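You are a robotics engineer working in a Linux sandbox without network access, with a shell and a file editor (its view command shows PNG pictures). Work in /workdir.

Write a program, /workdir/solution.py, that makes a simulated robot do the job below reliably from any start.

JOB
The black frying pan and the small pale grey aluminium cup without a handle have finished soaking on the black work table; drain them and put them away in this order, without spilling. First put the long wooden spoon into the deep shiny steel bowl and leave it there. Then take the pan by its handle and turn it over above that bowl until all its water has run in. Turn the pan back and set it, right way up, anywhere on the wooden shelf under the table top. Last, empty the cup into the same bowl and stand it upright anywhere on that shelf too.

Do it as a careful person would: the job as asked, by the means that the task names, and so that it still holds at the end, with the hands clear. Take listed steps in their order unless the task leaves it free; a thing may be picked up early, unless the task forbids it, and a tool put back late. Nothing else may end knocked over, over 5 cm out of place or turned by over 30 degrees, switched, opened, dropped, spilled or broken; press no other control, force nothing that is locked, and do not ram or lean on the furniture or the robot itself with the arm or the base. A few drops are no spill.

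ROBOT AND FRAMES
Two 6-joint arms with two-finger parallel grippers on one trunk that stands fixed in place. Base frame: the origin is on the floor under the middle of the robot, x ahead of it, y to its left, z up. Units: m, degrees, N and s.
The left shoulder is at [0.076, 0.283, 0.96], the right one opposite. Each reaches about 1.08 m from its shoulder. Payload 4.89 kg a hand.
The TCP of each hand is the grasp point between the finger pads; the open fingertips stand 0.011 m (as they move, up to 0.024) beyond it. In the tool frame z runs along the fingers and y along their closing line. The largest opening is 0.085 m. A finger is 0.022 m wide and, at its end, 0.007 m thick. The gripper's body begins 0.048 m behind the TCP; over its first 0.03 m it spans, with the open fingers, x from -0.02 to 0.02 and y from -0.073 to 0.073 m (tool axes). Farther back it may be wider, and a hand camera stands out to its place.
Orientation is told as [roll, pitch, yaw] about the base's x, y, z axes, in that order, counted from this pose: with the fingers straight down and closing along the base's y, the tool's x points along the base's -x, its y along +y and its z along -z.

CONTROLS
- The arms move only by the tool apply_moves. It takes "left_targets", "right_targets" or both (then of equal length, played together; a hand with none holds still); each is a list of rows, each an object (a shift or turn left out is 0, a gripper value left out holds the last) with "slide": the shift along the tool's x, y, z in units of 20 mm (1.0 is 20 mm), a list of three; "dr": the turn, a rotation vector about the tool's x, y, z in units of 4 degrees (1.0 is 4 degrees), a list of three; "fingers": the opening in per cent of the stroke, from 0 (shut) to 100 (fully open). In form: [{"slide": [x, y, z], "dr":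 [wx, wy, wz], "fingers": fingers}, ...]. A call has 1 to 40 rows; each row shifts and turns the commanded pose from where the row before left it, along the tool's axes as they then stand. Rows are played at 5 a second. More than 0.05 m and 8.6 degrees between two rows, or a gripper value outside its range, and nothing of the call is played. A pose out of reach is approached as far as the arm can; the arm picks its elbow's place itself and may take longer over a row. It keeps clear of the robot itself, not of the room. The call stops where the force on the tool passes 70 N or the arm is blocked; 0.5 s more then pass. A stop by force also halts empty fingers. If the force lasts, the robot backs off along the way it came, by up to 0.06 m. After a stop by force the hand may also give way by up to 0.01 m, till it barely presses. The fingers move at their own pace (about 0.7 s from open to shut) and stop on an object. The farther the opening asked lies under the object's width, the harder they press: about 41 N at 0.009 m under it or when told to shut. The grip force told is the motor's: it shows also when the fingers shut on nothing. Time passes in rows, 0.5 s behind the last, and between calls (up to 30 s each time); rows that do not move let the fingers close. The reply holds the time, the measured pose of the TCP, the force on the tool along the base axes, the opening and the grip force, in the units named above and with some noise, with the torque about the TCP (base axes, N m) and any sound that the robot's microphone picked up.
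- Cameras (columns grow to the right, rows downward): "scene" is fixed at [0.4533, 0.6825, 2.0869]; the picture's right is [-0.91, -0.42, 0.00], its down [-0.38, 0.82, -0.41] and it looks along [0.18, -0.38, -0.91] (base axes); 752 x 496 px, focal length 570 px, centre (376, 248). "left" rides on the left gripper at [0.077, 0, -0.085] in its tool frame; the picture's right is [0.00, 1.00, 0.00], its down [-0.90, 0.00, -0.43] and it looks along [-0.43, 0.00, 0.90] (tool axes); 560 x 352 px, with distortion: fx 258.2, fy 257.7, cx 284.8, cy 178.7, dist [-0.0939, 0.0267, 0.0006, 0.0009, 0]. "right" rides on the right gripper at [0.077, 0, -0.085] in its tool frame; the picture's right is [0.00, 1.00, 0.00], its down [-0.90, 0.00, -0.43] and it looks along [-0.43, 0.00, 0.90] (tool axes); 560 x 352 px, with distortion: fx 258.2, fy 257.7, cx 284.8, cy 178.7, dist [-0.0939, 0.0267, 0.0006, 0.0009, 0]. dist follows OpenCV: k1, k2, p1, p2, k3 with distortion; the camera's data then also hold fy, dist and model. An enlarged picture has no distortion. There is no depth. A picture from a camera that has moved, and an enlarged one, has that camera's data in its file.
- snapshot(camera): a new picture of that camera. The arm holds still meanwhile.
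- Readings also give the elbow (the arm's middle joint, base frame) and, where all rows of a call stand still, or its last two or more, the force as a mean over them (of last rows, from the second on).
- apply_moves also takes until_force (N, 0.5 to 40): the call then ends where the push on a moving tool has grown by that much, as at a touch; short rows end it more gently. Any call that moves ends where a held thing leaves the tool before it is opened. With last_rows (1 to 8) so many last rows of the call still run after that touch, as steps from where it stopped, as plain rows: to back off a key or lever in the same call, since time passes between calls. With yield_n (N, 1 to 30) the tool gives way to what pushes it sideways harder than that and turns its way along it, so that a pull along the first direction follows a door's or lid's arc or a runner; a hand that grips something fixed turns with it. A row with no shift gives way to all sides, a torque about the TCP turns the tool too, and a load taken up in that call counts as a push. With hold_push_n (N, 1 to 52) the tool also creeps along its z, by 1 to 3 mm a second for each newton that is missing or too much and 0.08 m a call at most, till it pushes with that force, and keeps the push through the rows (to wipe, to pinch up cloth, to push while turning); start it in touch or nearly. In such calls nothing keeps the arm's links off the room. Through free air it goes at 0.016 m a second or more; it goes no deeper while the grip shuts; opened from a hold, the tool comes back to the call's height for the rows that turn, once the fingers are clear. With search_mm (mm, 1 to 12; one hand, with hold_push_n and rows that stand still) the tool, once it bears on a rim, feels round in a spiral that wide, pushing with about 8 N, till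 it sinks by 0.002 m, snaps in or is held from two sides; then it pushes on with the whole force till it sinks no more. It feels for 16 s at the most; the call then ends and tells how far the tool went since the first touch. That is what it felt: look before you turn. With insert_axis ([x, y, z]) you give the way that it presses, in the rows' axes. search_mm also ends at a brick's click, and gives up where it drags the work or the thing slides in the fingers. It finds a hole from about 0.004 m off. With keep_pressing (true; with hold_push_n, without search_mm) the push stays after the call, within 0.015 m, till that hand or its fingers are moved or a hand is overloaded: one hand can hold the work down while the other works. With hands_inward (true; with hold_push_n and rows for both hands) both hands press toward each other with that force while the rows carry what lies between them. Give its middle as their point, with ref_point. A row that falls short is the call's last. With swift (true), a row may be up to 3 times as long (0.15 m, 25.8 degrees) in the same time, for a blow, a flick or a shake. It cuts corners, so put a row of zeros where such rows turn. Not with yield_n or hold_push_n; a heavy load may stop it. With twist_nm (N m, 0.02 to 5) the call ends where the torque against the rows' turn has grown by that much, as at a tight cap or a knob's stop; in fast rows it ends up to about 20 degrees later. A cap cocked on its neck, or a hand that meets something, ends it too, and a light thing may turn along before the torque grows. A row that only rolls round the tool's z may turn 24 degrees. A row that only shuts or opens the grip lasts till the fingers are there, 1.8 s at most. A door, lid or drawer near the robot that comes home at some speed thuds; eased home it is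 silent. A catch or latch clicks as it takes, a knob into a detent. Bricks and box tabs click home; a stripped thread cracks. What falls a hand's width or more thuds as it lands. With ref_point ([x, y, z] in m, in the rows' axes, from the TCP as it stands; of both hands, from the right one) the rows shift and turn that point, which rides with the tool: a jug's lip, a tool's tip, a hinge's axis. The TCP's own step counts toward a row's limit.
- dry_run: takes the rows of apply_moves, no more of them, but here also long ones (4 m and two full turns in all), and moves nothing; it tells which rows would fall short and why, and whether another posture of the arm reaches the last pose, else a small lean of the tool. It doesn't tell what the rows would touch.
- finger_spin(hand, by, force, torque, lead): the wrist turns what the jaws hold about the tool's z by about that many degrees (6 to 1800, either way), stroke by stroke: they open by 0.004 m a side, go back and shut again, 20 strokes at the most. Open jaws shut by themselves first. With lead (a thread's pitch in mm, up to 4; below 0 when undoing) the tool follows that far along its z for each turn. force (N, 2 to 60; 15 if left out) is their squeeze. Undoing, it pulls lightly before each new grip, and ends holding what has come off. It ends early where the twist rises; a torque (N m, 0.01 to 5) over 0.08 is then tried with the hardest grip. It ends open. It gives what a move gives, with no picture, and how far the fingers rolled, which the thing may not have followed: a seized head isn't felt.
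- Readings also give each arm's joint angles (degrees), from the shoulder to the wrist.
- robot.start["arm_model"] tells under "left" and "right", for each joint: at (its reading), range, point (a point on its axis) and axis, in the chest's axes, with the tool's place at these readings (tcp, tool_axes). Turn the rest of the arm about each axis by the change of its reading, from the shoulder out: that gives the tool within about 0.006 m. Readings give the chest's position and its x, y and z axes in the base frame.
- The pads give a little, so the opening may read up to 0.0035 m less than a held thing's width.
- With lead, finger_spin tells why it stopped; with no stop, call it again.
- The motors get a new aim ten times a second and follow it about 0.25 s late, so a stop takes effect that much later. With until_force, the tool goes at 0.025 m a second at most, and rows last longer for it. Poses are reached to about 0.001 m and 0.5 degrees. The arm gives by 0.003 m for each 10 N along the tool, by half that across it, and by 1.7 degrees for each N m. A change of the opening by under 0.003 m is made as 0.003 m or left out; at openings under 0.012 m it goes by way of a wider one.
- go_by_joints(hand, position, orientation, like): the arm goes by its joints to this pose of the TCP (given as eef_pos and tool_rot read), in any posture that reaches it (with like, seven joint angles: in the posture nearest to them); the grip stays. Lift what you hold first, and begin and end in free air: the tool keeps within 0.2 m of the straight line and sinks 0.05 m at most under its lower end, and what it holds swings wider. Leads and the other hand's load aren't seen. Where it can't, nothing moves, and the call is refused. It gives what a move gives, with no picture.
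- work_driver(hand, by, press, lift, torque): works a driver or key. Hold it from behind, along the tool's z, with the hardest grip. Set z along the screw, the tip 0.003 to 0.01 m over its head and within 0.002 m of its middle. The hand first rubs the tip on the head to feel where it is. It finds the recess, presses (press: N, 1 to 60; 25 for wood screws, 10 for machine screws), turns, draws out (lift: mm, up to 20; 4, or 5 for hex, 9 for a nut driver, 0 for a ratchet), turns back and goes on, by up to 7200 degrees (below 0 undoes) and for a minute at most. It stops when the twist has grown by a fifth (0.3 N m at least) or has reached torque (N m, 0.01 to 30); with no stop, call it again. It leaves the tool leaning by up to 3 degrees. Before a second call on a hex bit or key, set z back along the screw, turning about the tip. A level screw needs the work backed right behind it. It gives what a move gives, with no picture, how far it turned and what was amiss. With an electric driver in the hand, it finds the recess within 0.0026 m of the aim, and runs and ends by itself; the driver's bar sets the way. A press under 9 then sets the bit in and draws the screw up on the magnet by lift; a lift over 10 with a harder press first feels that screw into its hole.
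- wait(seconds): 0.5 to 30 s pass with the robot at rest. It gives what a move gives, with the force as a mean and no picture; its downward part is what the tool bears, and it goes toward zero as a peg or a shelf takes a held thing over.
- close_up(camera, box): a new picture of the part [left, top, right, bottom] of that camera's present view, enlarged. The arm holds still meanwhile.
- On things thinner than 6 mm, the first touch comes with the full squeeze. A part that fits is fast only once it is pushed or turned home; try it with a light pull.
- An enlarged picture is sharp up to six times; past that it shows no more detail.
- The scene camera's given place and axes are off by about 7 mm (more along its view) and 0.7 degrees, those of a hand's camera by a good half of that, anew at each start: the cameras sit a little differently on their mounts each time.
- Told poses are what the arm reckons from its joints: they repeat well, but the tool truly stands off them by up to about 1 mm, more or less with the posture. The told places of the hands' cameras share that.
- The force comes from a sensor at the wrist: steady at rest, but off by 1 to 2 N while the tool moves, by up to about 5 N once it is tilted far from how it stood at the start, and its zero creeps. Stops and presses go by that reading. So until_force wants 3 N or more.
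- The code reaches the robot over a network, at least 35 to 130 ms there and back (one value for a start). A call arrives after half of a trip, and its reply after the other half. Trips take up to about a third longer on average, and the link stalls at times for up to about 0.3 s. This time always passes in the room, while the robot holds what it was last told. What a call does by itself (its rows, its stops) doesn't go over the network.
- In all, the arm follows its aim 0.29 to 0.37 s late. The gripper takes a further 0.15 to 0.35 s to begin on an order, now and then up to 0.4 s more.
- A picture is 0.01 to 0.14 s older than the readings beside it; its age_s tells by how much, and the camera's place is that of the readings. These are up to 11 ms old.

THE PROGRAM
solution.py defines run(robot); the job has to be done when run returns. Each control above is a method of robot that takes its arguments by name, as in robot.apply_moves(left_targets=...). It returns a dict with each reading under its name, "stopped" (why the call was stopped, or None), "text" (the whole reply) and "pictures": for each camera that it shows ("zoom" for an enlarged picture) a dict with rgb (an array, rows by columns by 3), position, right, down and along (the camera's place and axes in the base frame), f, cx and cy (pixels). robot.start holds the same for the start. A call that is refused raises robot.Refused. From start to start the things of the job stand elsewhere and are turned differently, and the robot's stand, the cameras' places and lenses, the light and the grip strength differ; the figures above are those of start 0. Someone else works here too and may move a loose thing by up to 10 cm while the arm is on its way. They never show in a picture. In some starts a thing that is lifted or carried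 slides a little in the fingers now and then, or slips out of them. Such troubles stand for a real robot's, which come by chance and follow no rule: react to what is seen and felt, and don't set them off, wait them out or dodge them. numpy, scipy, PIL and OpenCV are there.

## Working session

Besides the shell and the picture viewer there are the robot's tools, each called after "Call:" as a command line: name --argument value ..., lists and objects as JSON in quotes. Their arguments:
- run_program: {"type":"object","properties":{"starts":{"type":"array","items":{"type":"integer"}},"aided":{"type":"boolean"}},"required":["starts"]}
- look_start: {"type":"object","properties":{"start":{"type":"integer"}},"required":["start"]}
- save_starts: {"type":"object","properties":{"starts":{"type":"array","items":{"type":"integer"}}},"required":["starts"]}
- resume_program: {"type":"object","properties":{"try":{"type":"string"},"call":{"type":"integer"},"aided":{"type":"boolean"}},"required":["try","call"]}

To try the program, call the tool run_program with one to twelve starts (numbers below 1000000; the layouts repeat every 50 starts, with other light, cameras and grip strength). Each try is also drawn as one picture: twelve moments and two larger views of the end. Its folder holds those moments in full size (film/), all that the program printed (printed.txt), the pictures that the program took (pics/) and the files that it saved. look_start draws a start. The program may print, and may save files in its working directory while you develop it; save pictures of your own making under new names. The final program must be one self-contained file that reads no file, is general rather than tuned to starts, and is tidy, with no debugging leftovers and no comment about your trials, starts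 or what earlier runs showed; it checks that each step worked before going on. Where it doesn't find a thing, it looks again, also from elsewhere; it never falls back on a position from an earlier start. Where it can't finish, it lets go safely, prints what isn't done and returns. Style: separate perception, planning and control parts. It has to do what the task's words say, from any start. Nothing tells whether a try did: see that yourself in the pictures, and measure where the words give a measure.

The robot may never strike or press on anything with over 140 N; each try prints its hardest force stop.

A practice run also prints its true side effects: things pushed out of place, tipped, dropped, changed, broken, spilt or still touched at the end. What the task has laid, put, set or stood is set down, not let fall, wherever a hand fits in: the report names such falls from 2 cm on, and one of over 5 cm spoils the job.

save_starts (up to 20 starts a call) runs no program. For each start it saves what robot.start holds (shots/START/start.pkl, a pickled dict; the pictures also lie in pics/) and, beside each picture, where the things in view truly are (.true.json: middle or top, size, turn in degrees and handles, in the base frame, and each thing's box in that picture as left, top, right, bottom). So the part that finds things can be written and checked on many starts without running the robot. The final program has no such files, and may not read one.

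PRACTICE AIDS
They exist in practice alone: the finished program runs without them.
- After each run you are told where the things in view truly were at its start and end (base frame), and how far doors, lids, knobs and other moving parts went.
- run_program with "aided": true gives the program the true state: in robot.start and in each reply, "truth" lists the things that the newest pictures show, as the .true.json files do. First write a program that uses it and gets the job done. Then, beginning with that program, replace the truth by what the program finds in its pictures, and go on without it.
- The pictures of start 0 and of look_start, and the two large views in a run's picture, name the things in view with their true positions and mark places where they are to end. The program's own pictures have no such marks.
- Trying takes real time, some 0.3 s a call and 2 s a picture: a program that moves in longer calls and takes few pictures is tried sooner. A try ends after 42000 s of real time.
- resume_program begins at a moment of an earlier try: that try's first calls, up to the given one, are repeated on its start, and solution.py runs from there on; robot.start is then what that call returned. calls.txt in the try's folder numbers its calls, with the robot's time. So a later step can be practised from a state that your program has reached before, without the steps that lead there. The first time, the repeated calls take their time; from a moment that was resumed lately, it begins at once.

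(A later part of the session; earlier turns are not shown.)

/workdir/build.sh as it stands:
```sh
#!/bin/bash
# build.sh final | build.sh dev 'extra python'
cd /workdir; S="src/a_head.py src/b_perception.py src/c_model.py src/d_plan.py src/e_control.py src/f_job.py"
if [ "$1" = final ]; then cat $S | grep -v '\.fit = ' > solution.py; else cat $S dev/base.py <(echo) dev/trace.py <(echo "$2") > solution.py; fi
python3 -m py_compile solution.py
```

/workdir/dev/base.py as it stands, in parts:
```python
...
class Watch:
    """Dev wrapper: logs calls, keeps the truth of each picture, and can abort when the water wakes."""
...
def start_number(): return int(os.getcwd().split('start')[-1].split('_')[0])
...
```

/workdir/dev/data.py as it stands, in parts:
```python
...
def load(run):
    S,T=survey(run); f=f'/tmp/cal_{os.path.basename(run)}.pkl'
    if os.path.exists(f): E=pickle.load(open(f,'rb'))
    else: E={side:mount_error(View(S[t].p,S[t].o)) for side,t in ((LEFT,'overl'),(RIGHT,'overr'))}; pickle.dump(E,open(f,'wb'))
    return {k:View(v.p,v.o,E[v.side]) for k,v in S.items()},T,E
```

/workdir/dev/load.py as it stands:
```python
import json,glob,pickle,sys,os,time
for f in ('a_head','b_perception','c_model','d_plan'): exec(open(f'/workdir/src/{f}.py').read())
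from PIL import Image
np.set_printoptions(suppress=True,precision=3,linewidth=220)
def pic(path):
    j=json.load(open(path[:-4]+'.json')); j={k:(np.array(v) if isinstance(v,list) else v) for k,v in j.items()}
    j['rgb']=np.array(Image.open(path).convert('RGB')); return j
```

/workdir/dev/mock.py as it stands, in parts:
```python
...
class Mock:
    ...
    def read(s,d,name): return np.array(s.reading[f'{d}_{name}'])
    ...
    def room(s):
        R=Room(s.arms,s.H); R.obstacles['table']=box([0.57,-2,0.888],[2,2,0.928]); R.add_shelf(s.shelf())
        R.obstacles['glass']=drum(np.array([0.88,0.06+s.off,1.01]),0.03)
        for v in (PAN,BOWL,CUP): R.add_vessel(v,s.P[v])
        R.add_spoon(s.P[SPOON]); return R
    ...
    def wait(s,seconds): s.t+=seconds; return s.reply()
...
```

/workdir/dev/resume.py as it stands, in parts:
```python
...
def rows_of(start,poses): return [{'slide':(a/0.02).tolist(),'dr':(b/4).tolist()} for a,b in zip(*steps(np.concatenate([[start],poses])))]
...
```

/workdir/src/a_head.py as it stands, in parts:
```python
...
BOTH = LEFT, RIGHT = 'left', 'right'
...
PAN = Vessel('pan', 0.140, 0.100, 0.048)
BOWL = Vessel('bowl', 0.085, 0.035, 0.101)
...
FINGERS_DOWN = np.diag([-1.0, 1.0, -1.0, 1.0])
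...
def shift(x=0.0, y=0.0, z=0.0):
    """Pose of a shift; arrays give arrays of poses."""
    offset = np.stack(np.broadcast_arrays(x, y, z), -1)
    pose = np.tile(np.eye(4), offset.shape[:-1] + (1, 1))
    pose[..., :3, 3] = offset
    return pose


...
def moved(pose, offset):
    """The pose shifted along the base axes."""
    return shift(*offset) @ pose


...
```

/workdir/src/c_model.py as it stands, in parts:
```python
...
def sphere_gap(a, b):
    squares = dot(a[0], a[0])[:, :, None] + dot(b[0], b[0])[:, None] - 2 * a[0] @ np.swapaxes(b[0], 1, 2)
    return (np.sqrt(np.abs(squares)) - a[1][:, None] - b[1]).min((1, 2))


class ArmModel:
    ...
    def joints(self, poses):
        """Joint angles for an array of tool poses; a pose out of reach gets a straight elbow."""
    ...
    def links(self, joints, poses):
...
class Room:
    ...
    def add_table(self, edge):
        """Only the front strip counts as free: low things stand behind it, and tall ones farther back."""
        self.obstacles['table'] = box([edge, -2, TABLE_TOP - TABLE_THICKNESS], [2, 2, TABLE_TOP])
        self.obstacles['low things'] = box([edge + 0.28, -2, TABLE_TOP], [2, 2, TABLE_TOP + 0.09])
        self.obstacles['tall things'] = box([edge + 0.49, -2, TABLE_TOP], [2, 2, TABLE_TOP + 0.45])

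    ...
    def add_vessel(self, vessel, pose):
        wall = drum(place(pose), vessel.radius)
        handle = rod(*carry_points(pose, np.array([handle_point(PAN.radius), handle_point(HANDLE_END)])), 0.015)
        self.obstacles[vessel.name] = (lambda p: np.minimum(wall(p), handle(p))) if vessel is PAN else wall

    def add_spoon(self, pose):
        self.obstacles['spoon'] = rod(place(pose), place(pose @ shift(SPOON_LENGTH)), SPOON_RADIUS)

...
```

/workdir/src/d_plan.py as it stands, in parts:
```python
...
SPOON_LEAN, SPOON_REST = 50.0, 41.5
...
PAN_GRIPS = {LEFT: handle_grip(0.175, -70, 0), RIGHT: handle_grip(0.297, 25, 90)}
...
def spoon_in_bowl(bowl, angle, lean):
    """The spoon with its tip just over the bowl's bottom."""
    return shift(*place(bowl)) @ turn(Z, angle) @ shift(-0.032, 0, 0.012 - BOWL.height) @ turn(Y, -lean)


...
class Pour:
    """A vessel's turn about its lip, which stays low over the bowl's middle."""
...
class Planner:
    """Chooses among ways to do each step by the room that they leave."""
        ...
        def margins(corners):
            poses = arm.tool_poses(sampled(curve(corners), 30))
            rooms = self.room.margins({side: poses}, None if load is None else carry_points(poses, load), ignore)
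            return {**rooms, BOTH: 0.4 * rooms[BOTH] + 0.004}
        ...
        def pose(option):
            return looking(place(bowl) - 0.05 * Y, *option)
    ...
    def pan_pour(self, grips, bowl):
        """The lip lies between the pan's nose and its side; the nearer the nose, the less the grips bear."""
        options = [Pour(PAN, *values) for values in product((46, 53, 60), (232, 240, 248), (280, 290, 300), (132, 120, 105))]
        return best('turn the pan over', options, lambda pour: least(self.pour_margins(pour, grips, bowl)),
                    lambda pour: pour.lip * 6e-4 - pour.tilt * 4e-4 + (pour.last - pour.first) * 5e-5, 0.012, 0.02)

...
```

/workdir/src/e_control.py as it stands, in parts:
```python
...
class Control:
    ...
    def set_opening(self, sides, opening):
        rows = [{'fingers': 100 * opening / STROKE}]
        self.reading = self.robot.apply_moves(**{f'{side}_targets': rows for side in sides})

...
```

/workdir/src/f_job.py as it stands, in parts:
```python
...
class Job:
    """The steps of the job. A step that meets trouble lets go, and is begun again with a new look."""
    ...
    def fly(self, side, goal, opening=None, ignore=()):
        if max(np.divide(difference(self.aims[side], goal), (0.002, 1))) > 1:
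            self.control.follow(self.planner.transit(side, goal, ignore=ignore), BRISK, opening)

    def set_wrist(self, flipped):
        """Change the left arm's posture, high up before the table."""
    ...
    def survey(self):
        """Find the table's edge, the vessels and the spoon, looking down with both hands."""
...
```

Call:
run_program --starts '[0,21]' --aided true

```text
start 0: the program crashed; ended at 13 s after 7 calls; force stops 0; side effects: none; picture: runs/035_start0/film.png
truly, at the start (base frame, m): wooden spoon middle [0.731, 0.5, 0.984], turned -90.0 degrees; deep steel bowl middle [0.679, 0.142, 0.978], turned 111.0 degrees; frying pan middle [0.818, 0.5, 0.971], turned 0.0 degrees; aluminium cup middle [0.671, -0.114, 0.968], turned -49.0 degrees
truly, at the end (base frame, m): wooden spoon middle [0.731, 0.5, 0.984], turned -90.0 degrees; deep steel bowl middle [0.679, 0.142, 0.978], turned 111.0 degrees; frying pan middle [0.818, 0.5, 0.971], turned 0.0 degrees; work table shelf top [1.0, 0.59, 0.425], turned -90.0 degrees; aluminium cup middle [0.671, -0.114, 0.968], turned -49.0 degrees
   t=2 #3 find_vessel bowl ['hand', 'hand'] d0.51 fit0.39 [0.678 0.144 1.029] [-1, 2, 0] h0.0 p0.0 r0.0 cpu0.4
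   t=2 #3 find_vessel pan ['hand', 'hand'] d0.55 fit0.27 [0.728 0.5   0.976] [-2, 0, 0] h0.7 p0.0 r0.0 cpu0.6
   t=2 #3 find_vessel cup ['hand', 'hand'] d0.52 fit0.49 [ 0.67  -0.114  1.008] [-1, 0, 0] h0.0 p0.0 r0.0 cpu0.3
   t=2 #3 fit_spoon fit0.59 [-1, 1, -1] h0.6 p-0.3 r0.0 cpu1.0
   t=2 #3 aim_error 0.42 [ 0.384 -0.444 -0.277 -0.002] cpu0.2
   t=9 #5 find_vessel bowl ['hand'] d0.62 fit0.43 [0.674 0.139 1.029] [-5, -3, 0] h0.0 p0.0 r0.0 cpu0.1
   t=13 #7 find_shelf 0.718 0.111 1.081 [[[0.84, 0.66], [2.0, 1.06]]] cpu0.0
-0.023945442168041495
Traceback (most recent call last):
  File "solution.py", line 1787, in run
    J.fly(RIGHT,at@shift(z=-0.07),STROKE)
    ~~~~~^^^^^^^^^^^^^^^^^^^^^^^^^^^^^^^^
  File "solution.py", line 1348, in fly
    self.control.follow(self.planner.transit(side, goal, ignore=ignore), BRISK, opening)
                        ~~~~~~~~~~~~~~~~~~~~^^^^^^^^^^^^^^^^^^^^^^^^^^^
  File "solution.py", line 900, in transit
    line = curve(eased(f'move the {side} arm', sketches, 150.0, margins))
                 ~~~~~^^^^^^^^^^^^^^^^^^^^^^^^^^^^^^^^^^^^^^^^^^^^^^^^^^
  File "solution.py", line 794, in eased
    return best(what, results, lambda corners: rooms(corners).min(), lambda corners: np.sum(lack(corners) ** 2))
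  File "solution.py", line 764, in best
    raise Trouble(f'there is no room to {what}')
<run_path>.Trouble: there is no room to move the right arm

start 21: the program ran to its end; ended at 69 s after 20 calls; force stops 0; side effects: none; picture: runs/035_start21/film.png
truly, at the start (base frame, m): wooden spoon middle [0.731, 0.5, 0.984], turned -90.0 degrees; deep steel bowl middle [0.672, 0.233, 0.978], turned -10.0 degrees; frying pan middle [0.818, 0.5, 0.971], turned 0.0 degrees; aluminium cup middle [0.629, -0.188, 0.968], turned -2.0 degrees
truly, at the end (base frame, m): wooden spoon middle [0.731, 0.5, 0.984], turned -90.0 degrees; deep steel bowl middle [0.672, 0.233, 0.978], turned -10.0 degrees; frying pan middle [0.818, 0.5, 0.971], turned 0.0 degrees; work table shelf top [1.0, 0.59, 0.425], turned -90.0 degrees; aluminium cup middle [0.629, -0.188, 0.968], turned -2.0 degrees
   t=2 #3 find_vessel cup ['hand', 'hand'] d0.52 fit0.48 [ 0.63  -0.186  1.008] [1, 2, 0] h0.0 p0.0 r0.0 cpu0.3
   t=2 #3 find_vessel pan ['hand', 'hand'] d0.54 fit0.27 [0.732 0.502 0.976] [2, 2, 0] h0.6 p0.0 r0.0 cpu0.5
   t=2 #3 fit_spoon fit0.45 [29, -15, -49] h-0.7 p0.0 r0.0 cpu0.8
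   t=2 #3 find_vessel bowl ['hand', 'hand'] d0.50 fit0.43 [0.673 0.235 1.029] [1, 2, 0] h0.0 p0.0 r0.0 cpu0.4
   t=2 #3 aim_error 0.44 [ 0.153 -0.434  0.371 -0.007] cpu0.2
   t=8 #5 find_vessel bowl ['hand'] d0.62 fit0.41 [0.67  0.236 1.029] [-2, 3, 0] h0.0 p0.0 r0.0 cpu0.1
   t=12 #7 find_shelf 0.719 0.112 1.077 [[[0.84, 0.65], [2.0, 1.07]], [[0.94, 0.8], [2.0, 0.97]], [[1.01, 0.79], [2.0, 0.85]], [[1.01, 0.88], [2.0, 0.96]]] cpu0.0
start l [-0.4 -0.  -0.6] [-0.  -0.1  0.2] r [-0.5 -0.4  0.3] [-0.   0.1 -0.2] 
pour l [-0.6  0.3 -0.3] [-0.6  0.   0.2] r [-0.1 -0.4  1.3] [ 0.  -0.1  0.1] 
pour l [-1.4  0.6  0.1] [-0.2 -0.4  0.2] r [ 0.2 -0.9  1.1] [0.  0.1 0.1] 
pour l [-0.8  0.8 -1.1] [ 0.1 -0.1 -0.3] r [ 0.6 -1.1  1.3] [-0.3  0.  -0. ] 
pour l [ 1.6 -8.6  1.6] [1.8 0.7 1.9] r [ 3.1 -1.8  4.2] [-0.8 -0.7  0.4] ["left hand out of reach, approached as far as the arm can: row 18 (row 18: the arm would meet the robot's body; short by 0.005 m and 1.0 degrees)"]
carry l [ 0.4 -5.9 -3. ] [ 2.4 -0.3  1.1] r [2.2 0.7 1.4] [-0.4 -0.1  1. ] 
carry l [-0.5 -5.7 -1.3] [ 2.4 -0.3  1.1] r [ 2.  -0.2  1.5] [-0.3 -0.   1. ] 
SHORT left [0.025 2.689] ["left joints allow a turn about the tool's z of: [270.0, -80.0]", "right joints allow a turn about the tool's z of: [160.0, -180.0]"]
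  row 35 39 [[-10.5, 80.3, 0.0, 98.6, 78.3, -38.7, 93.5], [38.9, 85.1, 0.0, 84.3, 221.3, 97.0, 6.3]] [[-11.0, 80.0, 101.0, 84.0, -38.0, 96.0], [-9.0, 81.0, 97.0, 82.0, -40.0, 96.0], [-8.0, 82.0, 96.0, 81.0, -41.0, 97.0]] {'joints': [0.055, 0.06, 0.061], 'itself': [0.056, 0.058, 0.058], 'pan': [0.069, 0.067, 0.067], 'bowl': [0.059, 0.052, 0.05], 'table': [0.061, 0.052, 0.048], 'shelf': [0.082, 0.066, 0.06], 'right leg': [0.08, 0.066, 0.061], 'right': [0.063, 0.05, 0.045]}
carry l [ -5.4  -3.6 -23.9] [ 2.6 -0.4 -0.4] r [ 3.6  6.9 -3.3] [0.  0.8 0.9]
```

```bash
cd /workdir; cat > /tmp/c.py <<'EOF'
exec(open('/workdir/dev/load.py').read())
st=pickle.load(open('/workdir/shots/21/start.pkl','rb'))
H={d:shift(0.45,y,1.3)@FINGERS_DOWN for d,y in zip(BOTH,(0.5,-0.3))}
P=Planner(st,H); P.edge=0.57; P.room.add_table(0.57); 
for b in ((0.673,0.235),(0.717,0.196),(0.679,0.142),(0.8,0.12),(0.8,0.24),(0.64,0.12)):
    bowl=shift(*b,1.029); P.room.add_vessel(BOWL,bowl); P.room.add_spoon(spoon_in_bowl(bowl,50,SPOON_REST))
    pour=P.pan_pour(PAN_GRIPS,bowl); print(b,pour.lip,pour.first,pour.last,pour.tilt); P.arms[LEFT].flipped=True
    poses=pour.poses(bowl,np.linspace(0,pour.tilt,12)); moves={d:poses@g for d,g in PAN_GRIPS.items()}
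    L={};J={}
    for d in BOTH: J[d]=P.arms[d].joints(moves[d]); L[d]=P.arms[d].links(J[d],moves[d])
    R={(x,y):sphere_gap(L[LEFT][x],L[RIGHT][y]) for x in L[LEFT] for y in L[RIGHT]}
    for k,v in R.items():
        if v.min()<0.08 and k!=('hand','hand'): print('  L',k[0],'R',k[1],(v*1000).round().astype(int))
    for d in BOTH:
        for x,y in (('hand','fore'),('hand','upper'),('hand','base'),('wrist','upper'),('wrist','base')):
            v=sphere_gap(L[d][x],L[d][y])
            if v.min()<0.05: print('  ',d,x,y,(v*1000).round().astype(int))
    for k,v in P.room.margins(moves).items():
        if v.min()<0.06 and k[1] in('joints','stand'): print('  ',k,(v*1000).round().astype(int))
    print('  ',J[LEFT][-1].round(),J[RIGHT][-1].round())
EOF
python3 /tmp/c.py; cat runs/035_start21/calls.txt | tail -9
```

```text
(0.673, 0.235) 46 248 290 120
  L upper R wrist [498 480 461 436 408 375 335 287 229 160  89  29]
  L upper R hand [516 509 499 485 466 435 398 339 266 182  97  31]
  L fore R hand [191 178 164 152 140 130 125 125 131 134 103  71]
   left hand fore [66 61 57 48 41 34 28 24 23 26 30 21]
   right hand fore [57 63 69 76 83 85 85 82 74 67 58 46]
   ('left', 'joints') [86 79 72 64 57 49 42 36 33 34 39 47]
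   ('right', 'joints') [ 58  76  94 112 118 106 100 103 107  88  73  63]
   [  37.   27.   97.  165. -146.   87.] [  61.   10.   92.  176.  139. -129.]
(0.717, 0.196) 53 248 300 132
   left hand fore [67 61 54 44 37 33 36 28 21 23 27 28]
   ('left', 'joints') [89 79 68 58 50 43 42 46 55 67 82 90]
   ('right', 'joints') [ 57  73  88 103 113 113 123 126 110  93  77  63]
   [  36.   54.   59.  170. -125.   78.] [  31.   -2.  125.  215.   89. -143.]
(0.679, 0.142) 46 248 280 120
  L upper R wrist [495 484 467 444 417 385 346 298 240 174 101  31]
  L upper R hand [516 511 502 490 474 443 406 351 276 190 101  24]
  L fore R hand [178 167 157 146 137 130 125 125 129 135 103  66]
   left hand fore [58 55 49 43 37 32 27 24 23 24 29 22]
   right hand fore [56 61 67 74 82 85 85 81 67 59 44 27]
   ('left', 'joints') [74 69 64 58 52 46 41 36 34 34 37 42]
   ('right', 'joints') [ 54  70  88 106 126 125 121 122 100  77  57  41]
   [  43.   28.   94.  158. -149.   93.] [  63.    8.   94.  171.  149. -123.]
(0.8, 0.12) 46 232 290 132
  L upper R wrist [472 460 448 430 406 372 326 269 201 130  74  20]
  L upper R hand [503 501 497 489 475 449 408 344 265 186 126  40]
   left hand fore [79 75 70 63 51 40 30 24 24 32 31 24]
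   ('left', 'joints') [104  89  76  69  66  56  44  36  33  38  49  53]
   ('right', 'joints') [ 64  82 101 120 104  92  93 106 114 105  79  55]
   [  39.   49.   63.  163. -143.   88.] [  47.    9.  107.  205.  126. -147.]
(0.8, 0.24) 46 248 300 132
  L upper R wrist [489 476 460 437 409 371 322 262 190 119  69  24]
  L upper R hand [511 507 501 490 475 444 402 340 258 180 116  38]
   left hand fore [72 68 62 52 41 32 25 23 27 32 27 17]
   ('left', 'joints') [94 80 71 69 58 47 38 33 34 41 52 57]
   ('right', 'joints') [ 60  78  95  70  46  37  50  75 105  97  75  55]
   [  31.   46.   69.  168. -141.   86.] [  46.   14.  101.  204.  115. -147.]
(0.64, 0.12) 46 248 280 120
  L upper R wrist [496 485 469 447 421 391 352 305 247 180 105  36]
  L upper R hand [516 510 502 490 472 441 403 353 276 191 107  36]
  L fore R hand [170 160 150 141 134 129 127 130 137 141 108  74]
   left hand fore [54 48 42 37 32 27 24 23 24 29 31 21]
   right hand fore [56 60 66 73 81 84 85 81 65 55 41 23]
   ('left', 'joints') [67 62 57 51 46 40 36 33 32 35 40 47]
   ('right', 'joints') [ 54  69  85 103 123 137 133 124  99  74  53  35]
   [  47.   29.   94.  164. -146.   87.] [  66.    3.   99.  170.  152. -120.]
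12 28.3 s apply_moves
13 29.6 s apply_moves
14 34.8 s apply_moves
15 39.9 s apply_moves
16 44.8 s apply_moves
17 49.1 s apply_moves
18 59.0 s apply_moves
19 60.7 s apply_moves
20 69.2 s apply_moves
```

```bash
cd /workdir; cat > dev/x14.py <<'EOF'
def run(robot):
    global W
    W=Watch(robot,False); J=Job(W); C=J.control; P=J.planner; rng=np.random.default_rng(start_number())
    J.survey(); bowl=J.places[BOWL]; pour=Pour(PAN,46,248,290,120)
    start=moved(pour.poses(bowl,[0])[0],0.15*Z); J.set_wrist(True)
    for d,g in PAN_GRIPS.items(): J.fly(d,start@g@shift(z=-0.07),0.03)
    C.set_opening([LEFT],0.019); out=[]; t0=time.time()
    for k in range(45):
        mode='BLB'[k%3] if k<39 else 'R'
        b=shift(rng.uniform(0.64,0.82),rng.uniform(0.11,0.3),1.029); pour=Pour(PAN,rng.uniform(42,62),248,rng.uniform(275,305),150)
        poses=pour.poses(b,np.r_[0,20,40,np.linspace(56,146,37)]); moves={d:poses@g for d,g in PAN_GRIPS.items()}
        if mode=='L': moves[RIGHT]=np.array([moved(C.pose(RIGHT),[0,-0.4,0])]*40)
        if mode=='R': moves[LEFT]=np.array([moved(C.pose(LEFT),[0,0.5,0.1])]*40)
        r=W.dry_run(**{d+'_targets':rows_of(C.pose(d),moves[d]) for d in BOTH}); out.append((mode,moves,r['text']))
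        if k<3: print(mode,r['text'][:500])
        pickle.dump(out,open(f'/workdir/dev/dry_{start_number()}.pkl','wb'))
        if time.time()-t0>700: break
    print(len(out),time.time()-t0,W.wait(seconds=0.5)['t'])
EOF
./build.sh dev "$(cat dev/resume.py dev/x14.py)"
```

```text
(no output)
```

Call:
run_program --starts '[21,3]' --aided true

```text
start 21: the program crashed; ended at 10 s after 5 calls; force stops 0; side effects: none; picture: runs/036_start21/film.png
truly, at the start (base frame, m): wooden spoon middle [0.731, 0.5, 0.984], turned -90.0 degrees; deep steel bowl middle [0.672, 0.233, 0.978], turned -10.0 degrees; frying pan middle [0.818, 0.5, 0.971], turned 0.0 degrees; aluminium cup middle [0.629, -0.188, 0.968], turned -2.0 degrees
truly, at the end (base frame, m): wooden spoon middle [0.731, 0.5, 0.984], turned -90.0 degrees; deep steel bowl middle [0.672, 0.233, 0.978], turned -10.0 degrees; frying pan middle [0.818, 0.5, 0.971], turned 0.0 degrees; aluminium cup middle [0.629, -0.188, 0.968], turned -2.0 degrees
   t=2 #3 fit_spoon fit0.45 [29, -14, -49] h-0.7 p0.0 r0.0 cpu0.9
   t=2 #3 find_vessel cup ['hand', 'hand'] d0.52 fit0.48 [ 0.63  -0.186  1.008] [1, 2, 0] h0.0 p0.0 r0.0 cpu0.3
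   t=2 #3 find_vessel pan ['hand', 'hand'] d0.54 fit0.27 [0.732 0.502 0.976] [2, 2, 0] h0.5 p0.0 r0.0 cpu0.5
   t=2 #3 find_vessel bowl ['hand', 'hand'] d0.50 fit0.43 [0.673 0.235 1.029] [1, 2, 0] h0.0 p0.0 r0.0 cpu0.4
   t=2 #3 aim_error 0.44 [ 0.158 -0.429  0.363 -0.007] cpu0.2
Traceback (most recent call last):
  File "solution.py", line 1777, in run
    for d,g in PAN_GRIPS.items(): J.fly(d,start@g@shift(z=-0.07),0.03)
                                  ~~~~~^^^^^^^^^^^^^^^^^^^^^^^^^^^^^^^
  File "solution.py", line 1348, in fly
    self.control.follow(self.planner.transit(side, goal, ignore=ignore), BRISK, opening)
                        ~~~~~~~~~~~~~~~~~~~~^^^^^^^^^^^^^^^^^^^^^^^^^^^
  File "solution.py", line 900, in transit
    line = curve(eased(f'move the {side} arm', sketches, 150.0, margins))
                 ~~~~~^^^^^^^^^^^^^^^^^^^^^^^^^^^^^^^^^^^^^^^^^^^^^^^^^^
  File "solution.py", line 794, in eased
    return best(what, results, lambda corners: rooms(corners).min(), lambda corners: np.sum(lack(corners) ** 2))
  File "solution.py", line 764, in best
    raise Trouble(f'there is no room to {what}')
<run_path>.Trouble: there is no room to move the left arm

start 3: the program crashed; ended at 11 s after 5 calls; force stops 0; side effects: none; picture: runs/036_start3/film.png
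truly, at the start (base frame, m): wooden spoon middle [0.731, 0.5, 0.984], turned -90.0 degrees; deep steel bowl middle [0.717, 0.196, 0.978], turned 155.0 degrees; frying pan middle [0.818, 0.5, 0.971], turned 0.0 degrees; aluminium cup middle [0.657, -0.13, 0.968], turned 71.0 degrees
truly, at the end (base frame, m): wooden spoon middle [0.731, 0.5, 0.984], turned -90.0 degrees; deep steel bowl middle [0.717, 0.196, 0.978], turned 155.0 degrees; frying pan middle [0.818, 0.5, 0.971], turned 0.0 degrees; aluminium cup middle [0.657, -0.13, 0.968], turned 71.0 degrees
   t=2 #3 fit_spoon fit0.52 [31, -13, -49] h0.6 p0.1 r0.0 cpu0.9
   t=2 #3 find_vessel pan ['hand', 'hand'] d0.54 fit0.30 [0.732 0.502 0.976] [2, 2, 0] h0.4 p0.0 r0.0 cpu0.6
   t=2 #3 find_vessel bowl ['hand', 'hand'] d0.50 fit0.36 [0.718 0.199 1.029] [1, 3, 0] h0.0 p0.0 r0.0 cpu0.4
   t=2 #3 find_vessel cup ['hand', 'hand'] d0.51 fit0.49 [ 0.664 -0.13   1.008] [7, 0, 0] h0.0 p0.0 r0.0 cpu0.3
   t=2 #3 aim_error 0.26 [ 0.199  0.723 -0.446  0.003] cpu0.2
Traceback (most recent call last):
  File "solution.py", line 1777, in run
    for d,g in PAN_GRIPS.items(): J.fly(d,start@g@shift(z=-0.07),0.03)
                                  ~~~~~^^^^^^^^^^^^^^^^^^^^^^^^^^^^^^^
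  File "solution.py", line 1348, in fly
    self.control.follow(self.planner.transit(side, goal, ignore=ignore), BRISK, opening)
                        ~~~~~~~~~~~~~~~~~~~~^^^^^^^^^^^^^^^^^^^^^^^^^^^
  File "solution.py", line 900, in transit
    line = curve(eased(f'move the {side} arm', sketches, 150.0, margins))
                 ~~~~~^^^^^^^^^^^^^^^^^^^^^^^^^^^^^^^^^^^^^^^^^^^^^^^^^^
  File "solution.py", line 794, in eased
    return best(what, results, lambda corners: rooms(corners).min(), lambda corners: np.sum(lack(corners) ** 2))
  File "solution.py", line 764, in best
    raise Trouble(f'there is no room to {what}')
<run_path>.Trouble: there is no room to move the left arm
```

```bash
cd /workdir; sed -i 's/start=moved(pour.poses(bowl,\[0\])\[0\],0.15\*Z); J.set_wrist(True)/start=moved(pour.poses(bowl,[0])[0],0.04*Z); J.survey_shelf(); J.set_wrist(True)/' dev/x14.py; ./build.sh dev "$(cat dev/resume.py dev/x14.py)"
```

```text
(no output)
```

Call:
run_program --starts '[21,71]' --aided true

```text
start 21: the program ran to its end; ended at 32 s after 58 calls; force stops 0; side effects: none; picture: runs/037_start21/film.png
truly, at the start (base frame, m): wooden spoon middle [0.731, 0.5, 0.984], turned -90.0 degrees; deep steel bowl middle [0.672, 0.233, 0.978], turned -10.0 degrees; frying pan middle [0.818, 0.5, 0.971], turned 0.0 degrees; aluminium cup middle [0.629, -0.188, 0.968], turned -2.0 degrees
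truly, at the end (base frame, m): wooden spoon middle [0.731, 0.5, 0.984], turned -90.0 degrees; deep steel bowl middle [0.672, 0.233, 0.978], turned -10.0 degrees; frying pan middle [0.818, 0.5, 0.971], turned 0.0 degrees; work table shelf top [1.0, 0.59, 0.425], turned -90.0 degrees; aluminium cup middle [0.629, -0.188, 0.968], turned -2.0 degrees; tea glass middle [0.88, 0.06, 0.969], turned -90.0 degrees; pomegranate half middle [0.95, -0.026, 0.947], turned -90.0 degrees; pomegranate half middle [0.95, -0.094, 0.947], turned -90.0 degrees; pomegranate plate middle [0.95, -0.06, 0.939], turned -90.0 degrees; side plate middle [0.92, -0.255, 0.937], turned -90.0 degrees
   t=2 #3 find_vessel cup ['hand', 'hand'] d0.52 fit0.49 [ 0.63  -0.186  1.008] [1, 2, 0] h0.0 p0.0 r0.0 cpu0.3
   t=2 #3 find_vessel bowl ['hand', 'hand'] d0.50 fit0.43 [0.673 0.235 1.029] [1, 2, 0] h0.0 p0.0 r0.0 cpu0.4
   t=2 #3 fit_spoon fit0.45 [30, -15, -49] h-0.3 p0.0 r0.0 cpu0.8
   t=2 #3 find_vessel pan ['hand', 'hand'] d0.54 fit0.27 [0.732 0.502 0.976] [2, 2, 0] h0.3 p0.0 r0.0 cpu0.5
   t=2 #3 aim_error 0.44 [ 0.159 -0.429  0.371 -0.008] cpu0.2
   t=8 #5 find_vessel bowl ['hand'] d0.62 fit0.41 [0.67  0.237 1.029] [-2, 4, 0] h0.0 p0.0 r0.0 cpu0.1
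   t=12 #7 find_shelf 0.719 0.111 1.076 [[[0.83, 0.65], [2.0, 1.07]], [[0.94, 0.86], [2.0, 0.95]], [[1.0, 0.78], [2.0, 0.85]]] cpu0.0
B left hand would fall short: row 34, 35 (row 34: the arm would meet the other arm; short by 0.01 m and 2.0 degrees; no clear posture reaches the last pose from here; it does with the tool turned by [14.0, 3.0, -4.0] degrees about the base axes)
right hand would fall short: row 34 (row 34: the arm would meet the other arm; short by 0.008 m and 2.0 degrees; no clear posture reaches the last pose from here)
L left hand would fall short: row 35, 36, 37, 38, 39, 40 (row 35: the arm would meet the robot's body; short by 0.004 m and 1.0 degrees; no clear posture reaches the last pose from here; it does with the tool turned by [14.0, 0.0, -5.0] degrees about the base axes)
B left hand would fall short: row 34, 35 (row 34: the arm would meet the robot's body; short by 0.013 m and 3.0 degrees; no clear posture reaches the last pose from here; it does with the tool turned by [14.0, 2.0, -5.0] degrees about the base axes)
right hand would fall short: row 34, 35 (row 34: the arm would meet the other arm; short by 0.004 m and 1.0 degrees; no clear posture reaches the last pose from here)
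45 14.932608842849731 31.9

start 71: the program ran to its end; ended at 31 s after 58 calls; force stops 0; side effects: none; picture: runs/037_start71/film.png
truly, at the start (base frame, m): wooden spoon middle [0.731, 0.5, 0.984], turned -90.0 degrees; deep steel bowl middle [0.672, 0.233, 0.978], turned -10.0 degrees; frying pan middle [0.818, 0.5, 0.971], turned 0.0 degrees; aluminium cup middle [0.629, -0.188, 0.968], turned -2.0 degrees
truly, at the end (base frame, m): wooden spoon middle [0.731, 0.5, 0.984], turned -90.0 degrees; deep steel bowl middle [0.672, 0.233, 0.978], turned -10.0 degrees; frying pan middle [0.818, 0.5, 0.971], turned 0.0 degrees; work table shelf top [1.0, 0.59, 0.425], turned -90.0 degrees; aluminium cup middle [0.629, -0.188, 0.968], turned -2.0 degrees; tea glass middle [0.88, 0.06, 0.969], turned -90.0 degrees; pomegranate half middle [0.95, -0.026, 0.947], turned -90.0 degrees; pomegranate half middle [0.95, -0.094, 0.947], turned -90.0 degrees; pomegranate plate middle [0.95, -0.06, 0.939], turned -90.0 degrees; side plate middle [0.92, -0.255, 0.937], turned -90.0 degrees
   t=2 #3 find_vessel cup ['hand', 'hand'] d0.52 fit0.48 [ 0.629 -0.186  1.008] [0, 2, 0] h0.0 p0.0 r0.0 cpu0.3
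   t=2 #3 find_vessel bowl ['hand', 'hand'] d0.51 fit0.37 [0.669 0.231 1.029] [-3, -2, 0] h0.0 p0.0 r0.0 cpu0.4
   t=2 #3 find_vessel pan ['hand', 'hand'] d0.55 fit0.22 [0.725 0.494 0.976] [-5, -6, 0] h0.3 p0.0 r0.0 cpu0.5
   t=2 #3 fit_spoon fit0.60 [-3, -7, -4] h-0.2 p0.0 r0.0 cpu1.0
   t=2 #3 aim_error 0.42 [-0.669  0.682 -0.523  0.01 ] cpu0.2
   t=9 #5 find_vessel bowl ['hand'] d0.62 fit0.40 [0.67  0.231 1.029] [-2, -2, 0] h0.0 p0.0 r0.0 cpu0.1
   t=12 #7 find_shelf 0.713 0.098 1.063 [[[0.83, 0.64], [2.0, 1.04]]] cpu0.0
B left hand would fall short: row 40 (row 40: the arm would meet the robot's body; short by 0.003 m and 1.0 degrees; no clear posture reaches the last pose from here; it does with the tool turned by [13.0, 7.0, -4.0] degrees about the base axes)
L left hand would fall short: row 36, 37, 38, 39, 40 (row 36: the arm would meet the robot's body; short by 0.009 m and 2.0 degrees; no clear posture reaches the last pose from here; it does with the tool turned by [14.0, 2.0, -4.0] degrees about the base axes)
B every row is in reach
45 13.345688819885254 30.7
```

```bash
cd /workdir; cat > dev/dryfit.py <<'EOF'
exec(open('/workdir/dev/load.py').read())
import re
st=pickle.load(open('/workdir/shots/21/start.pkl','rb'))
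H={d:shift(0.45,y,1.3)@FINGERS_DOWN for d,y in zip(BOTH,(0.5,-0.3))}
P=Planner(st,H); P.arms[LEFT].flipped=True
for k in (21,71):
  for mode,moves,text in pickle.load(open(f'/workdir/dev/dry_{k}.pkl','rb')):
    F=re.findall(r'(\w+) hand would.*?\(row (\d+): ([^;]*); short by ([\d.]+) m and ([\d.]+)',text)
    L={};J={}
    for d in BOTH: J[d]=P.arms[d].joints(moves[d]); L[d]=P.arms[d].links(J[d],moves[d])
    i=min([int(f[1]) for f in F]+[41])-1; s=slice(i-2,i+1)
    g=lambda a,b:(sphere_gap(a,b)[s]*1000).round().astype(int)
    print(mode,i,[(f[0][0],int(f[1])-1-i,f[2][-9:],f[3],f[4]) for f in F],'Lhf',g(L[LEFT]['hand'],L[LEFT]['fore']),'Rhf',g(L[RIGHT]['hand'],L[RIGHT]['fore']),'uw',g(L[LEFT]['upper'],L[RIGHT]['wrist']),'uh',g(L[LEFT]['upper'],L[RIGHT]['hand']),J[LEFT][min(i,39),3:].round())
EOF
python3 dev/dryfit.py | sort -k1,1 | sed "s/'//g" | cut -c1-190
```

```text
B 1 [(l, 0, shoulder), 0.046, 14.0)] Lhf [] Rhf [] uw [] uh [] [  -8. -135.  110.]
B 26 [(l, 0, shoulder), 0.003, 2.0)] Lhf [32 34 37] Rhf [65 62 58] uw [266 275 277] uh [315 325 326] [ 123. -128.   75.]
B 26 [(l, 0, shoulder), 0.007, 3.0)] Lhf [26 29 33] Rhf [66 63 59] uw [291 302 298] uh [328 340 333] [ 129. -126.   66.]
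B 28 [(l, 0, "ots body", 0.003, 1.0), (r, 3, other arm, 0.008, 1.0)] Lhf [27 25 23] Rhf [55 53 51] uw [54 43 29] uh [56 42 30] [ 163. -145.   89.]
B 28 [(l, 0, "ots body", 0.005, 1.0), (r, 2, other arm, 0.01, 2.0)] Lhf [25 23 20] Rhf [37 34 31] uw [58 43 26] uh [53 37 24] [ 161. -148.   90.]
B 28 [(l, 1, other arm, 0.009, 2.0), (r, 0, other arm, 0.005, 1.0)] Lhf [29 30 30] Rhf [38 35 32] uw [51 37 20] uh [27  8 -9] [ 144. -149.  110.]
B 29 [(l, 0, "ots body", 0.004, 1.0), (r, 2, other arm, 0.01, 2.0)] Lhf [27 25 22] Rhf [34 31 28] uw [51 37 24] uh [51 38 26] [ 165. -143.   90.]
B 3 [(l, 29, "ots body", 0.011, 3.0), (r, 0, shoulder), 0.01, 2.0)] Lhf [67 53 39] Rhf [69 81 89] uw [462 425 377] uh [501 483 456] [  26. -142.  131.]
B 30 [(l, 0, "ots body", 0.013, 3.0), (r, 2, other arm, 0.009, 2.0)] Lhf [25 23 21] Rhf [66 65 63] uw [40 28 18] uh [52 37 21] [ 165. -146.   89.]
B 30 [(l, 0, "ots body", 0.014, 3.0), (r, 3, other arm, 0.015, 3.0)] Lhf [25 23 21] Rhf [68 67 65] uw [52 41 29] uh [83 66 48] [ 165. -147.   84.]
B 30 [(l, 0, other arm, 0.007, 2.0), (r, 0, other arm, 0.017, 3.0)] Lhf [24 24 24] Rhf [47 44 41] uw [31 18  4] uh [ 12  -9 -30] [ 151. -153.  106.]
B 30 [(l, 0, other arm, 0.008, 2.0), (r, 0, other arm, 0.009, 2.0)] Lhf [29 26 24] Rhf [59 57 54] uw [28 15  2] uh [25 13  2] [ 161. -143.   99.]
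B 30 [(l, 1, "ots body", 0.008, 2.0), (r, 0, "ots body", 0.014, 2.0)] Lhf [25 22 19] Rhf [20 17 15] uw [36 17 -2] uh [ 17  -1 -19] [ 158. -151.   98.]
B 30 [(l, 1, other arm, 0.007, 2.0), (r, 0, other arm, 0.011, 2.0)] Lhf [25 26 26] Rhf [44 41 38] uw [37 24 12] uh [ 19  -2 -22] [ 147. -152.  108.]
B 30 [(l, 2, other arm, 0.008, 2.0), (r, 0, other arm, 0.006, 1.0)] Lhf [18 18 18] Rhf [32 29 26] uw [53 38 26] uh [ 33  10 -13] [ 140. -156.  113.]
B 31 [(l, 0, "ots body", 0.01, 2.0), (r, 4, other arm, 0.013, 2.0)] Lhf [24 20 16] Rhf [71 69 68] uw [54 43 32] uh [79 62 46] [ 169. -143.   82.]
B 31 [(l, 1, other arm, 0.008, 2.0), (r, 0, other arm, 0.005, 1.0)] Lhf [15 15 15] Rhf [28 25 23] uw [54 40 28] uh [36 14 -8] [ 135. -158.  118.]
B 32 [(l, 0, "ots body", 0.007, 2.0)] Lhf [13  8  2] Rhf [75 73 72] uw [78 73 67] uh [75 63 53] [ 178. -133.   78.]
B 32 [(l, 0, "ots body", 0.011, 3.0)] Lhf [12  6  1] Rhf [75 74 73] uw [83 78 73] uh [80 68 58] [ 178. -133.   77.]
B 33 [(l, 0, "ots body", 0.013, 3.0), (r, 0, other arm, 0.004, 1.0)] Lhf [24 22 20] Rhf [71 70 69] uw [24 12  3] uh [42 24  9] [ 164. -146.   92.]
B 33 [(l, 0, "ots body", 0.013, 3.0)] Lhf [ 9  4 -1] Rhf [79 78 76] uw [93 89 85] uh [75 66 58] [ 180. -130.   77.]
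B 33 [(l, 0, other arm, 0.01, 2.0), (r, 0, other arm, 0.008, 2.0)] Lhf [30 28 23] Rhf [68 67 66] uw [22 13  6] uh [24 15  9] [ 164. -140.   99.]
B 34 [(l, 0, "ots body", 0.009, 2.0)] Lhf [10  5  1] Rhf [71 70 68] uw [95 90 87] uh [80 70 62] [ 179. -130.   76.]
B 34 [(l, 0, "ots body", 0.009, 2.0)] Lhf [11  5  0] Rhf [79 76 73] uw [65 61 58] uh [54 46 39] [ 178. -132.   86.]
B 35 [(l, 0, "ots body", 0.005, 1.0)] Lhf [13  7  2] Rhf [69 66 61] uw [79 76 75] uh [64 55 48] [ 178. -129.   86.]
B 35 [(l, 0, "ots body", 0.005, 1.0)] Lhf [13 10  5] Rhf [69 67 66] uw [42 35 31] uh [57 44 32] [ 177. -138.   81.]
B 35 [(l, 0, "ots body", 0.007, 2.0)] Lhf [11  6  0] Rhf [70 68 66] uw [75 74 76] uh [54 48 37] [ 179. -128.   91.]
B 35 [(l, 0, "ots body", 0.01, 2.0), (r, 0, other arm, 0.008, 2.0)] Lhf [26 21 17] Rhf [58 57 56] uw [20 11  6] uh [22 14  7] [ 168. -140.   97.]
B 35 [(l, 0, "ots body", 0.011, 3.0)] Lhf [8 4 1] Rhf [70 68 67] uw [118 116 116] uh [70 59 48] [ 183. -123.   79.]
B 35 [(l, 0, "ots body", 0.013, 3.0)] Lhf [ 7  3 -1] Rhf [70 68 66] uw [98 95 93] uh [69 62 51] [ 181. -127.   80.]
B 36 [(l, 0, "ots body", 0.003, 1.0)] Lhf [14  9  3] Rhf [69 67 65] uw [35 37 41] uh [25 23 23] [ 177. -133.   97.]
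B 36 [(l, 0, "ots body", 0.005, 1.0)] Lhf [21 16 12] Rhf [72 70 68] uw [23 19 17] uh [24 18 15] [ 171. -137.   96.]
B 36 [(l, 0, "ots body", 0.006, 2.0)] Lhf [12  8  2] Rhf [64 60 57] uw [32 34 38] uh [23 20 20] [ 178. -134.   96.]
B 37 [(l, 0, "ots body", 0.007, 2.0)] Lhf [11  5  0] Rhf [69 66 64] uw [58 57 58] uh [44 39 34] [ 178. -131.   91.]
B 37 [(l, 0, "ots body", 0.01, 3.0)] Lhf [13  9  4] Rhf [69 67 63] uw [28 26 27] uh [25 19 15] [ 177. -136.   93.]
B 38 [(l, 0, "ots body", 0.006, 2.0)] Lhf [11  6  1] Rhf [65 63 60] uw [76 76 78] uh [54 46 36] [ 178. -127.   92.]
B 38 [(l, 0, "ots body", 0.008, 2.0)] Lhf [10  6  1] Rhf [66 64 60] uw [100  99 100] uh [62 51 41] [ 180. -124.   87.]
B 38 [(l, 0, "ots body", 0.013, 3.0)] Lhf [ 9  4 -1] Rhf [69 66 63] uw [70 67 67] uh [55 47 40] [ 179. -130.   87.]
B 39 [(l, 0, "ots body", 0.003, 1.0)] Lhf [11  8  5] Rhf [57 56 54] uw [131 132 135] uh [58 49 41] [ 184. -119.   86.]
B 40 [] Lhf [16 13] Rhf [54 55] uw [133 134] uh [73 63] [ 180. -120.   83.]
B 40 [] Lhf [16 13] Rhf [62 58] uw [33 32] uh [29 24] [ 173. -135.   95.]
B 40 [] Lhf [18 16] Rhf [39 41] uw [156 158] uh [61 54] [ 183. -115.   86.]
B 40 [] Lhf [19 14] Rhf [63 61] uw [82 80] uh [77 68] [ 173. -128.   85.]
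B 40 [] Lhf [21 17] Rhf [44 45] uw [125 125] uh [81 72] [ 175. -121.   86.]
B 40 [] Lhf [24 20] Rhf [54 53] uw [122 122] uh [81 72] [ 174. -121.   88.]
B 40 [] Lhf [28 25] Rhf [54 53] uw [124 124] uh [87 82] [ 172. -121.   88.]
B 40 [] Lhf [29 24] Rhf [56 55] uw [84 81] uh [70 64] [ 169. -127.   94.]
B 40 [] Lhf [31 27] Rhf [43 44] uw [124 123] uh [92 86] [ 171. -122.   87.]
B 40 [] Lhf [41 40] Rhf [22 23] uw [198 197] uh [136 130] [ 169. -111.   82.]
B 40 [] Lhf [8 4] Rhf [61 59] uw [80 79] uh [55 46] [ 177. -128.   89.]
B 40 [] Lhf [9 3] Rhf [67 64] uw [37 36] uh [28 23] [ 177. -135.   90.]
B 40 [] Lhf [9 6] Rhf [56 55] uw [132 134] uh [51 42] [ 183. -119.   86.]
L 29 [(l, 0, "ots body", 0.004, 1.0)] Lhf [24 22 19] Rhf [62 62 62] uw [870 866 863] uh [850 845 841] [ 160. -151.   89.]
L 29 [(l, 0, "ots body", 0.004, 1.0)] Lhf [26 24 23] Rhf [62 62 62] uw [841 837 835] uh [811 806 803] [ 161. -147.   85.]
L 32 [(l, 0, "ots body", 0.004, 1.0)] Lhf [27 22 17] Rhf [62 62 62] uw [828 826 825] uh [797 795 793] [ 168. -140.   94.]
L 32 [(l, 0, "ots body", 0.01, 3.0)] Lhf [26 20 15] Rhf [62 62 62] uw [849 848 845] uh [819 816 813] [ 169. -140.   98.]
L 32 [(l, 0, "ots body", 0.011, 3.0)] Lhf [21 18 15] Rhf [62 62 62] uw [886 885 883] uh [868 867 866] [ 161. -153.  100.]
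L 34 [(l, 0, "ots body", 0.004, 1.0)] Lhf [12  7  3] Rhf [62 62 62] uw [795 794 794] uh [756 755 754] [ 179. -129.   79.]
L 34 [(l, 0, "ots body", 0.004, 1.0)] Lhf [25 22 19] Rhf [62 62 62] uw [891 889 887] uh [869 867 864] [ 160. -151.  115.]
L 35 [(l, 0, "ots body", 0.007, 2.0)] Lhf [22 18 13] Rhf [62 62 62] uw [814 813 811] uh [759 757 755] [ 170. -138.   97.]
L 35 [(l, 0, "ots body", 0.009, 2.0)] Lhf [12  6  0] Rhf [62 62 62] uw [805 804 802] uh [768 766 764] [ 178. -133.   88.]
L 35 [(l, 0, "ots body", 0.009, 2.0)] Lhf [21 21 18] Rhf [62 62 62] uw [913 911 908] uh [895 892 889] [ 162. -154.  117.]
L 36 [(l, 0, "ots body", 0.006, 2.0)] Lhf [13  8  2] Rhf [62 62 62] uw [803 801 799] uh [762 759 757] [ 178. -134.   94.]
L 36 [(l, 0, "ots body", 0.009, 2.0)] Lhf [16 11  7] Rhf [62 62 62] uw [801 799 798] uh [755 753 750] [ 175. -136.   97.]
L 36 [(l, 0, "ots body", 0.012, 3.0)] Lhf [24 19 14] Rhf [62 62 62] uw [809 807 806] uh [752 750 748] [ 170. -140.  101.]
L 37 [(l, 0, "ots body", 0.005, 1.0)] Lhf [13  7  2] Rhf [62 62 62] uw [797 796 795] uh [730 729 727] [ 178. -129.   89.]
L 38 [(l, 0, "ots body", 0.01, 3.0)] Lhf [ 8  3 -2] Rhf [62 62 62] uw [776 775 774] uh [721 719 717] [ 180. -127.   91.]
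L 39 [(l, 0, shoulder), 0.008, 3.0)] Lhf [63 64 65] Rhf [62 62 62] uw [800 801 802] uh [673 674 674] [ 148. -116.   87.]
L 40 [] Lhf [10  4] Rhf [62 62] uw [780 780] uh [709 707] [ 176. -134.   92.]
L 40 [] Lhf [12  6] Rhf [62 62] uw [772 771] uh [708 706] [ 176. -133.   97.]
L 40 [] Lhf [15 12] Rhf [62 62] uw [774 773] uh [703 701] [ 173. -134.   98.]
L 40 [] Lhf [21 19] Rhf [62 62] uw [762 762] uh [695 693] [ 180. -116.   87.]
L 40 [] Lhf [26 24] Rhf [62 62] uw [777 776] uh [696 695] [ 179. -115.   87.]
L 40 [] Lhf [27 27] Rhf [62 62] uw [757 757] uh [681 680] [ 177. -107.   82.]
L 40 [] Lhf [34 30] Rhf [62 62] uw [775 775] uh [677 677] [ 169. -123.   85.]
L 40 [] Lhf [47 47] Rhf [62 62] uw [771 772] uh [667 667] [ 166. -109.   83.]
L 40 [] Lhf [53 54] Rhf [62 62] uw [788 791] uh [668 669] [ 153. -121.   86.]
L 40 [] Lhf [9 4] Rhf [62 62] uw [767 766] uh [702 700] [ 177. -131.   92.]
R 31 [(r, 0, other arm, 0.006, 1.0)] Lhf [57 57 57] Rhf [35 32 30] uw [67 54 43] uh [38 24 14] [ -5. -54.  98.]
R 32 [(r, 0, other arm, 0.017, 3.0)] Lhf [56 56 56] Rhf [22 20 20] uw [59 47 37] uh [24 11  4] [ -6. -55.  98.]
R 37 [(r, 0, "ots body", 0.01, 2.0)] Lhf [57 57 57] Rhf [19 16 14] uw [51 39 30] uh [62 61 56] [ -5. -54.  98.]
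R 40 [] Lhf [56 56] Rhf [37 34] uw [39 33] uh [57 56] [ -6. -55.  98.]
R 40 [] Lhf [56 56] Rhf [40 35] uw [142 134] uh [153 151] [ -6. -55.  98.]
R 40 [] Lhf [56 56] Rhf [44 41] uw [157 152] uh [174 173] [ -6. -55.  98.]
R 40 [] Lhf [56 56] Rhf [58 55] uw [179 177] uh [168 163] [ -6. -55.  98.]
R 40 [] Lhf [56 56] Rhf [62 59] uw [242 237] uh [242 241] [ -6. -55.  98.]
R 40 [] Lhf [57 57] Rhf [53 52] uw [385 387] uh [323 321] [ -5. -54.  98.]
R 40 [] Lhf [57 57] Rhf [56 55] uw [334 331] uh [334 331] [ -5. -54.  98.]
R 40 [] Lhf [57 57] Rhf [64 61] uw [220 216] uh [224 221] [ -5. -54.  98.]
R 40 [] Lhf [57 57] Rhf [69 66] uw [237 233] uh [239 238] [ -5. -54.  98.]
```

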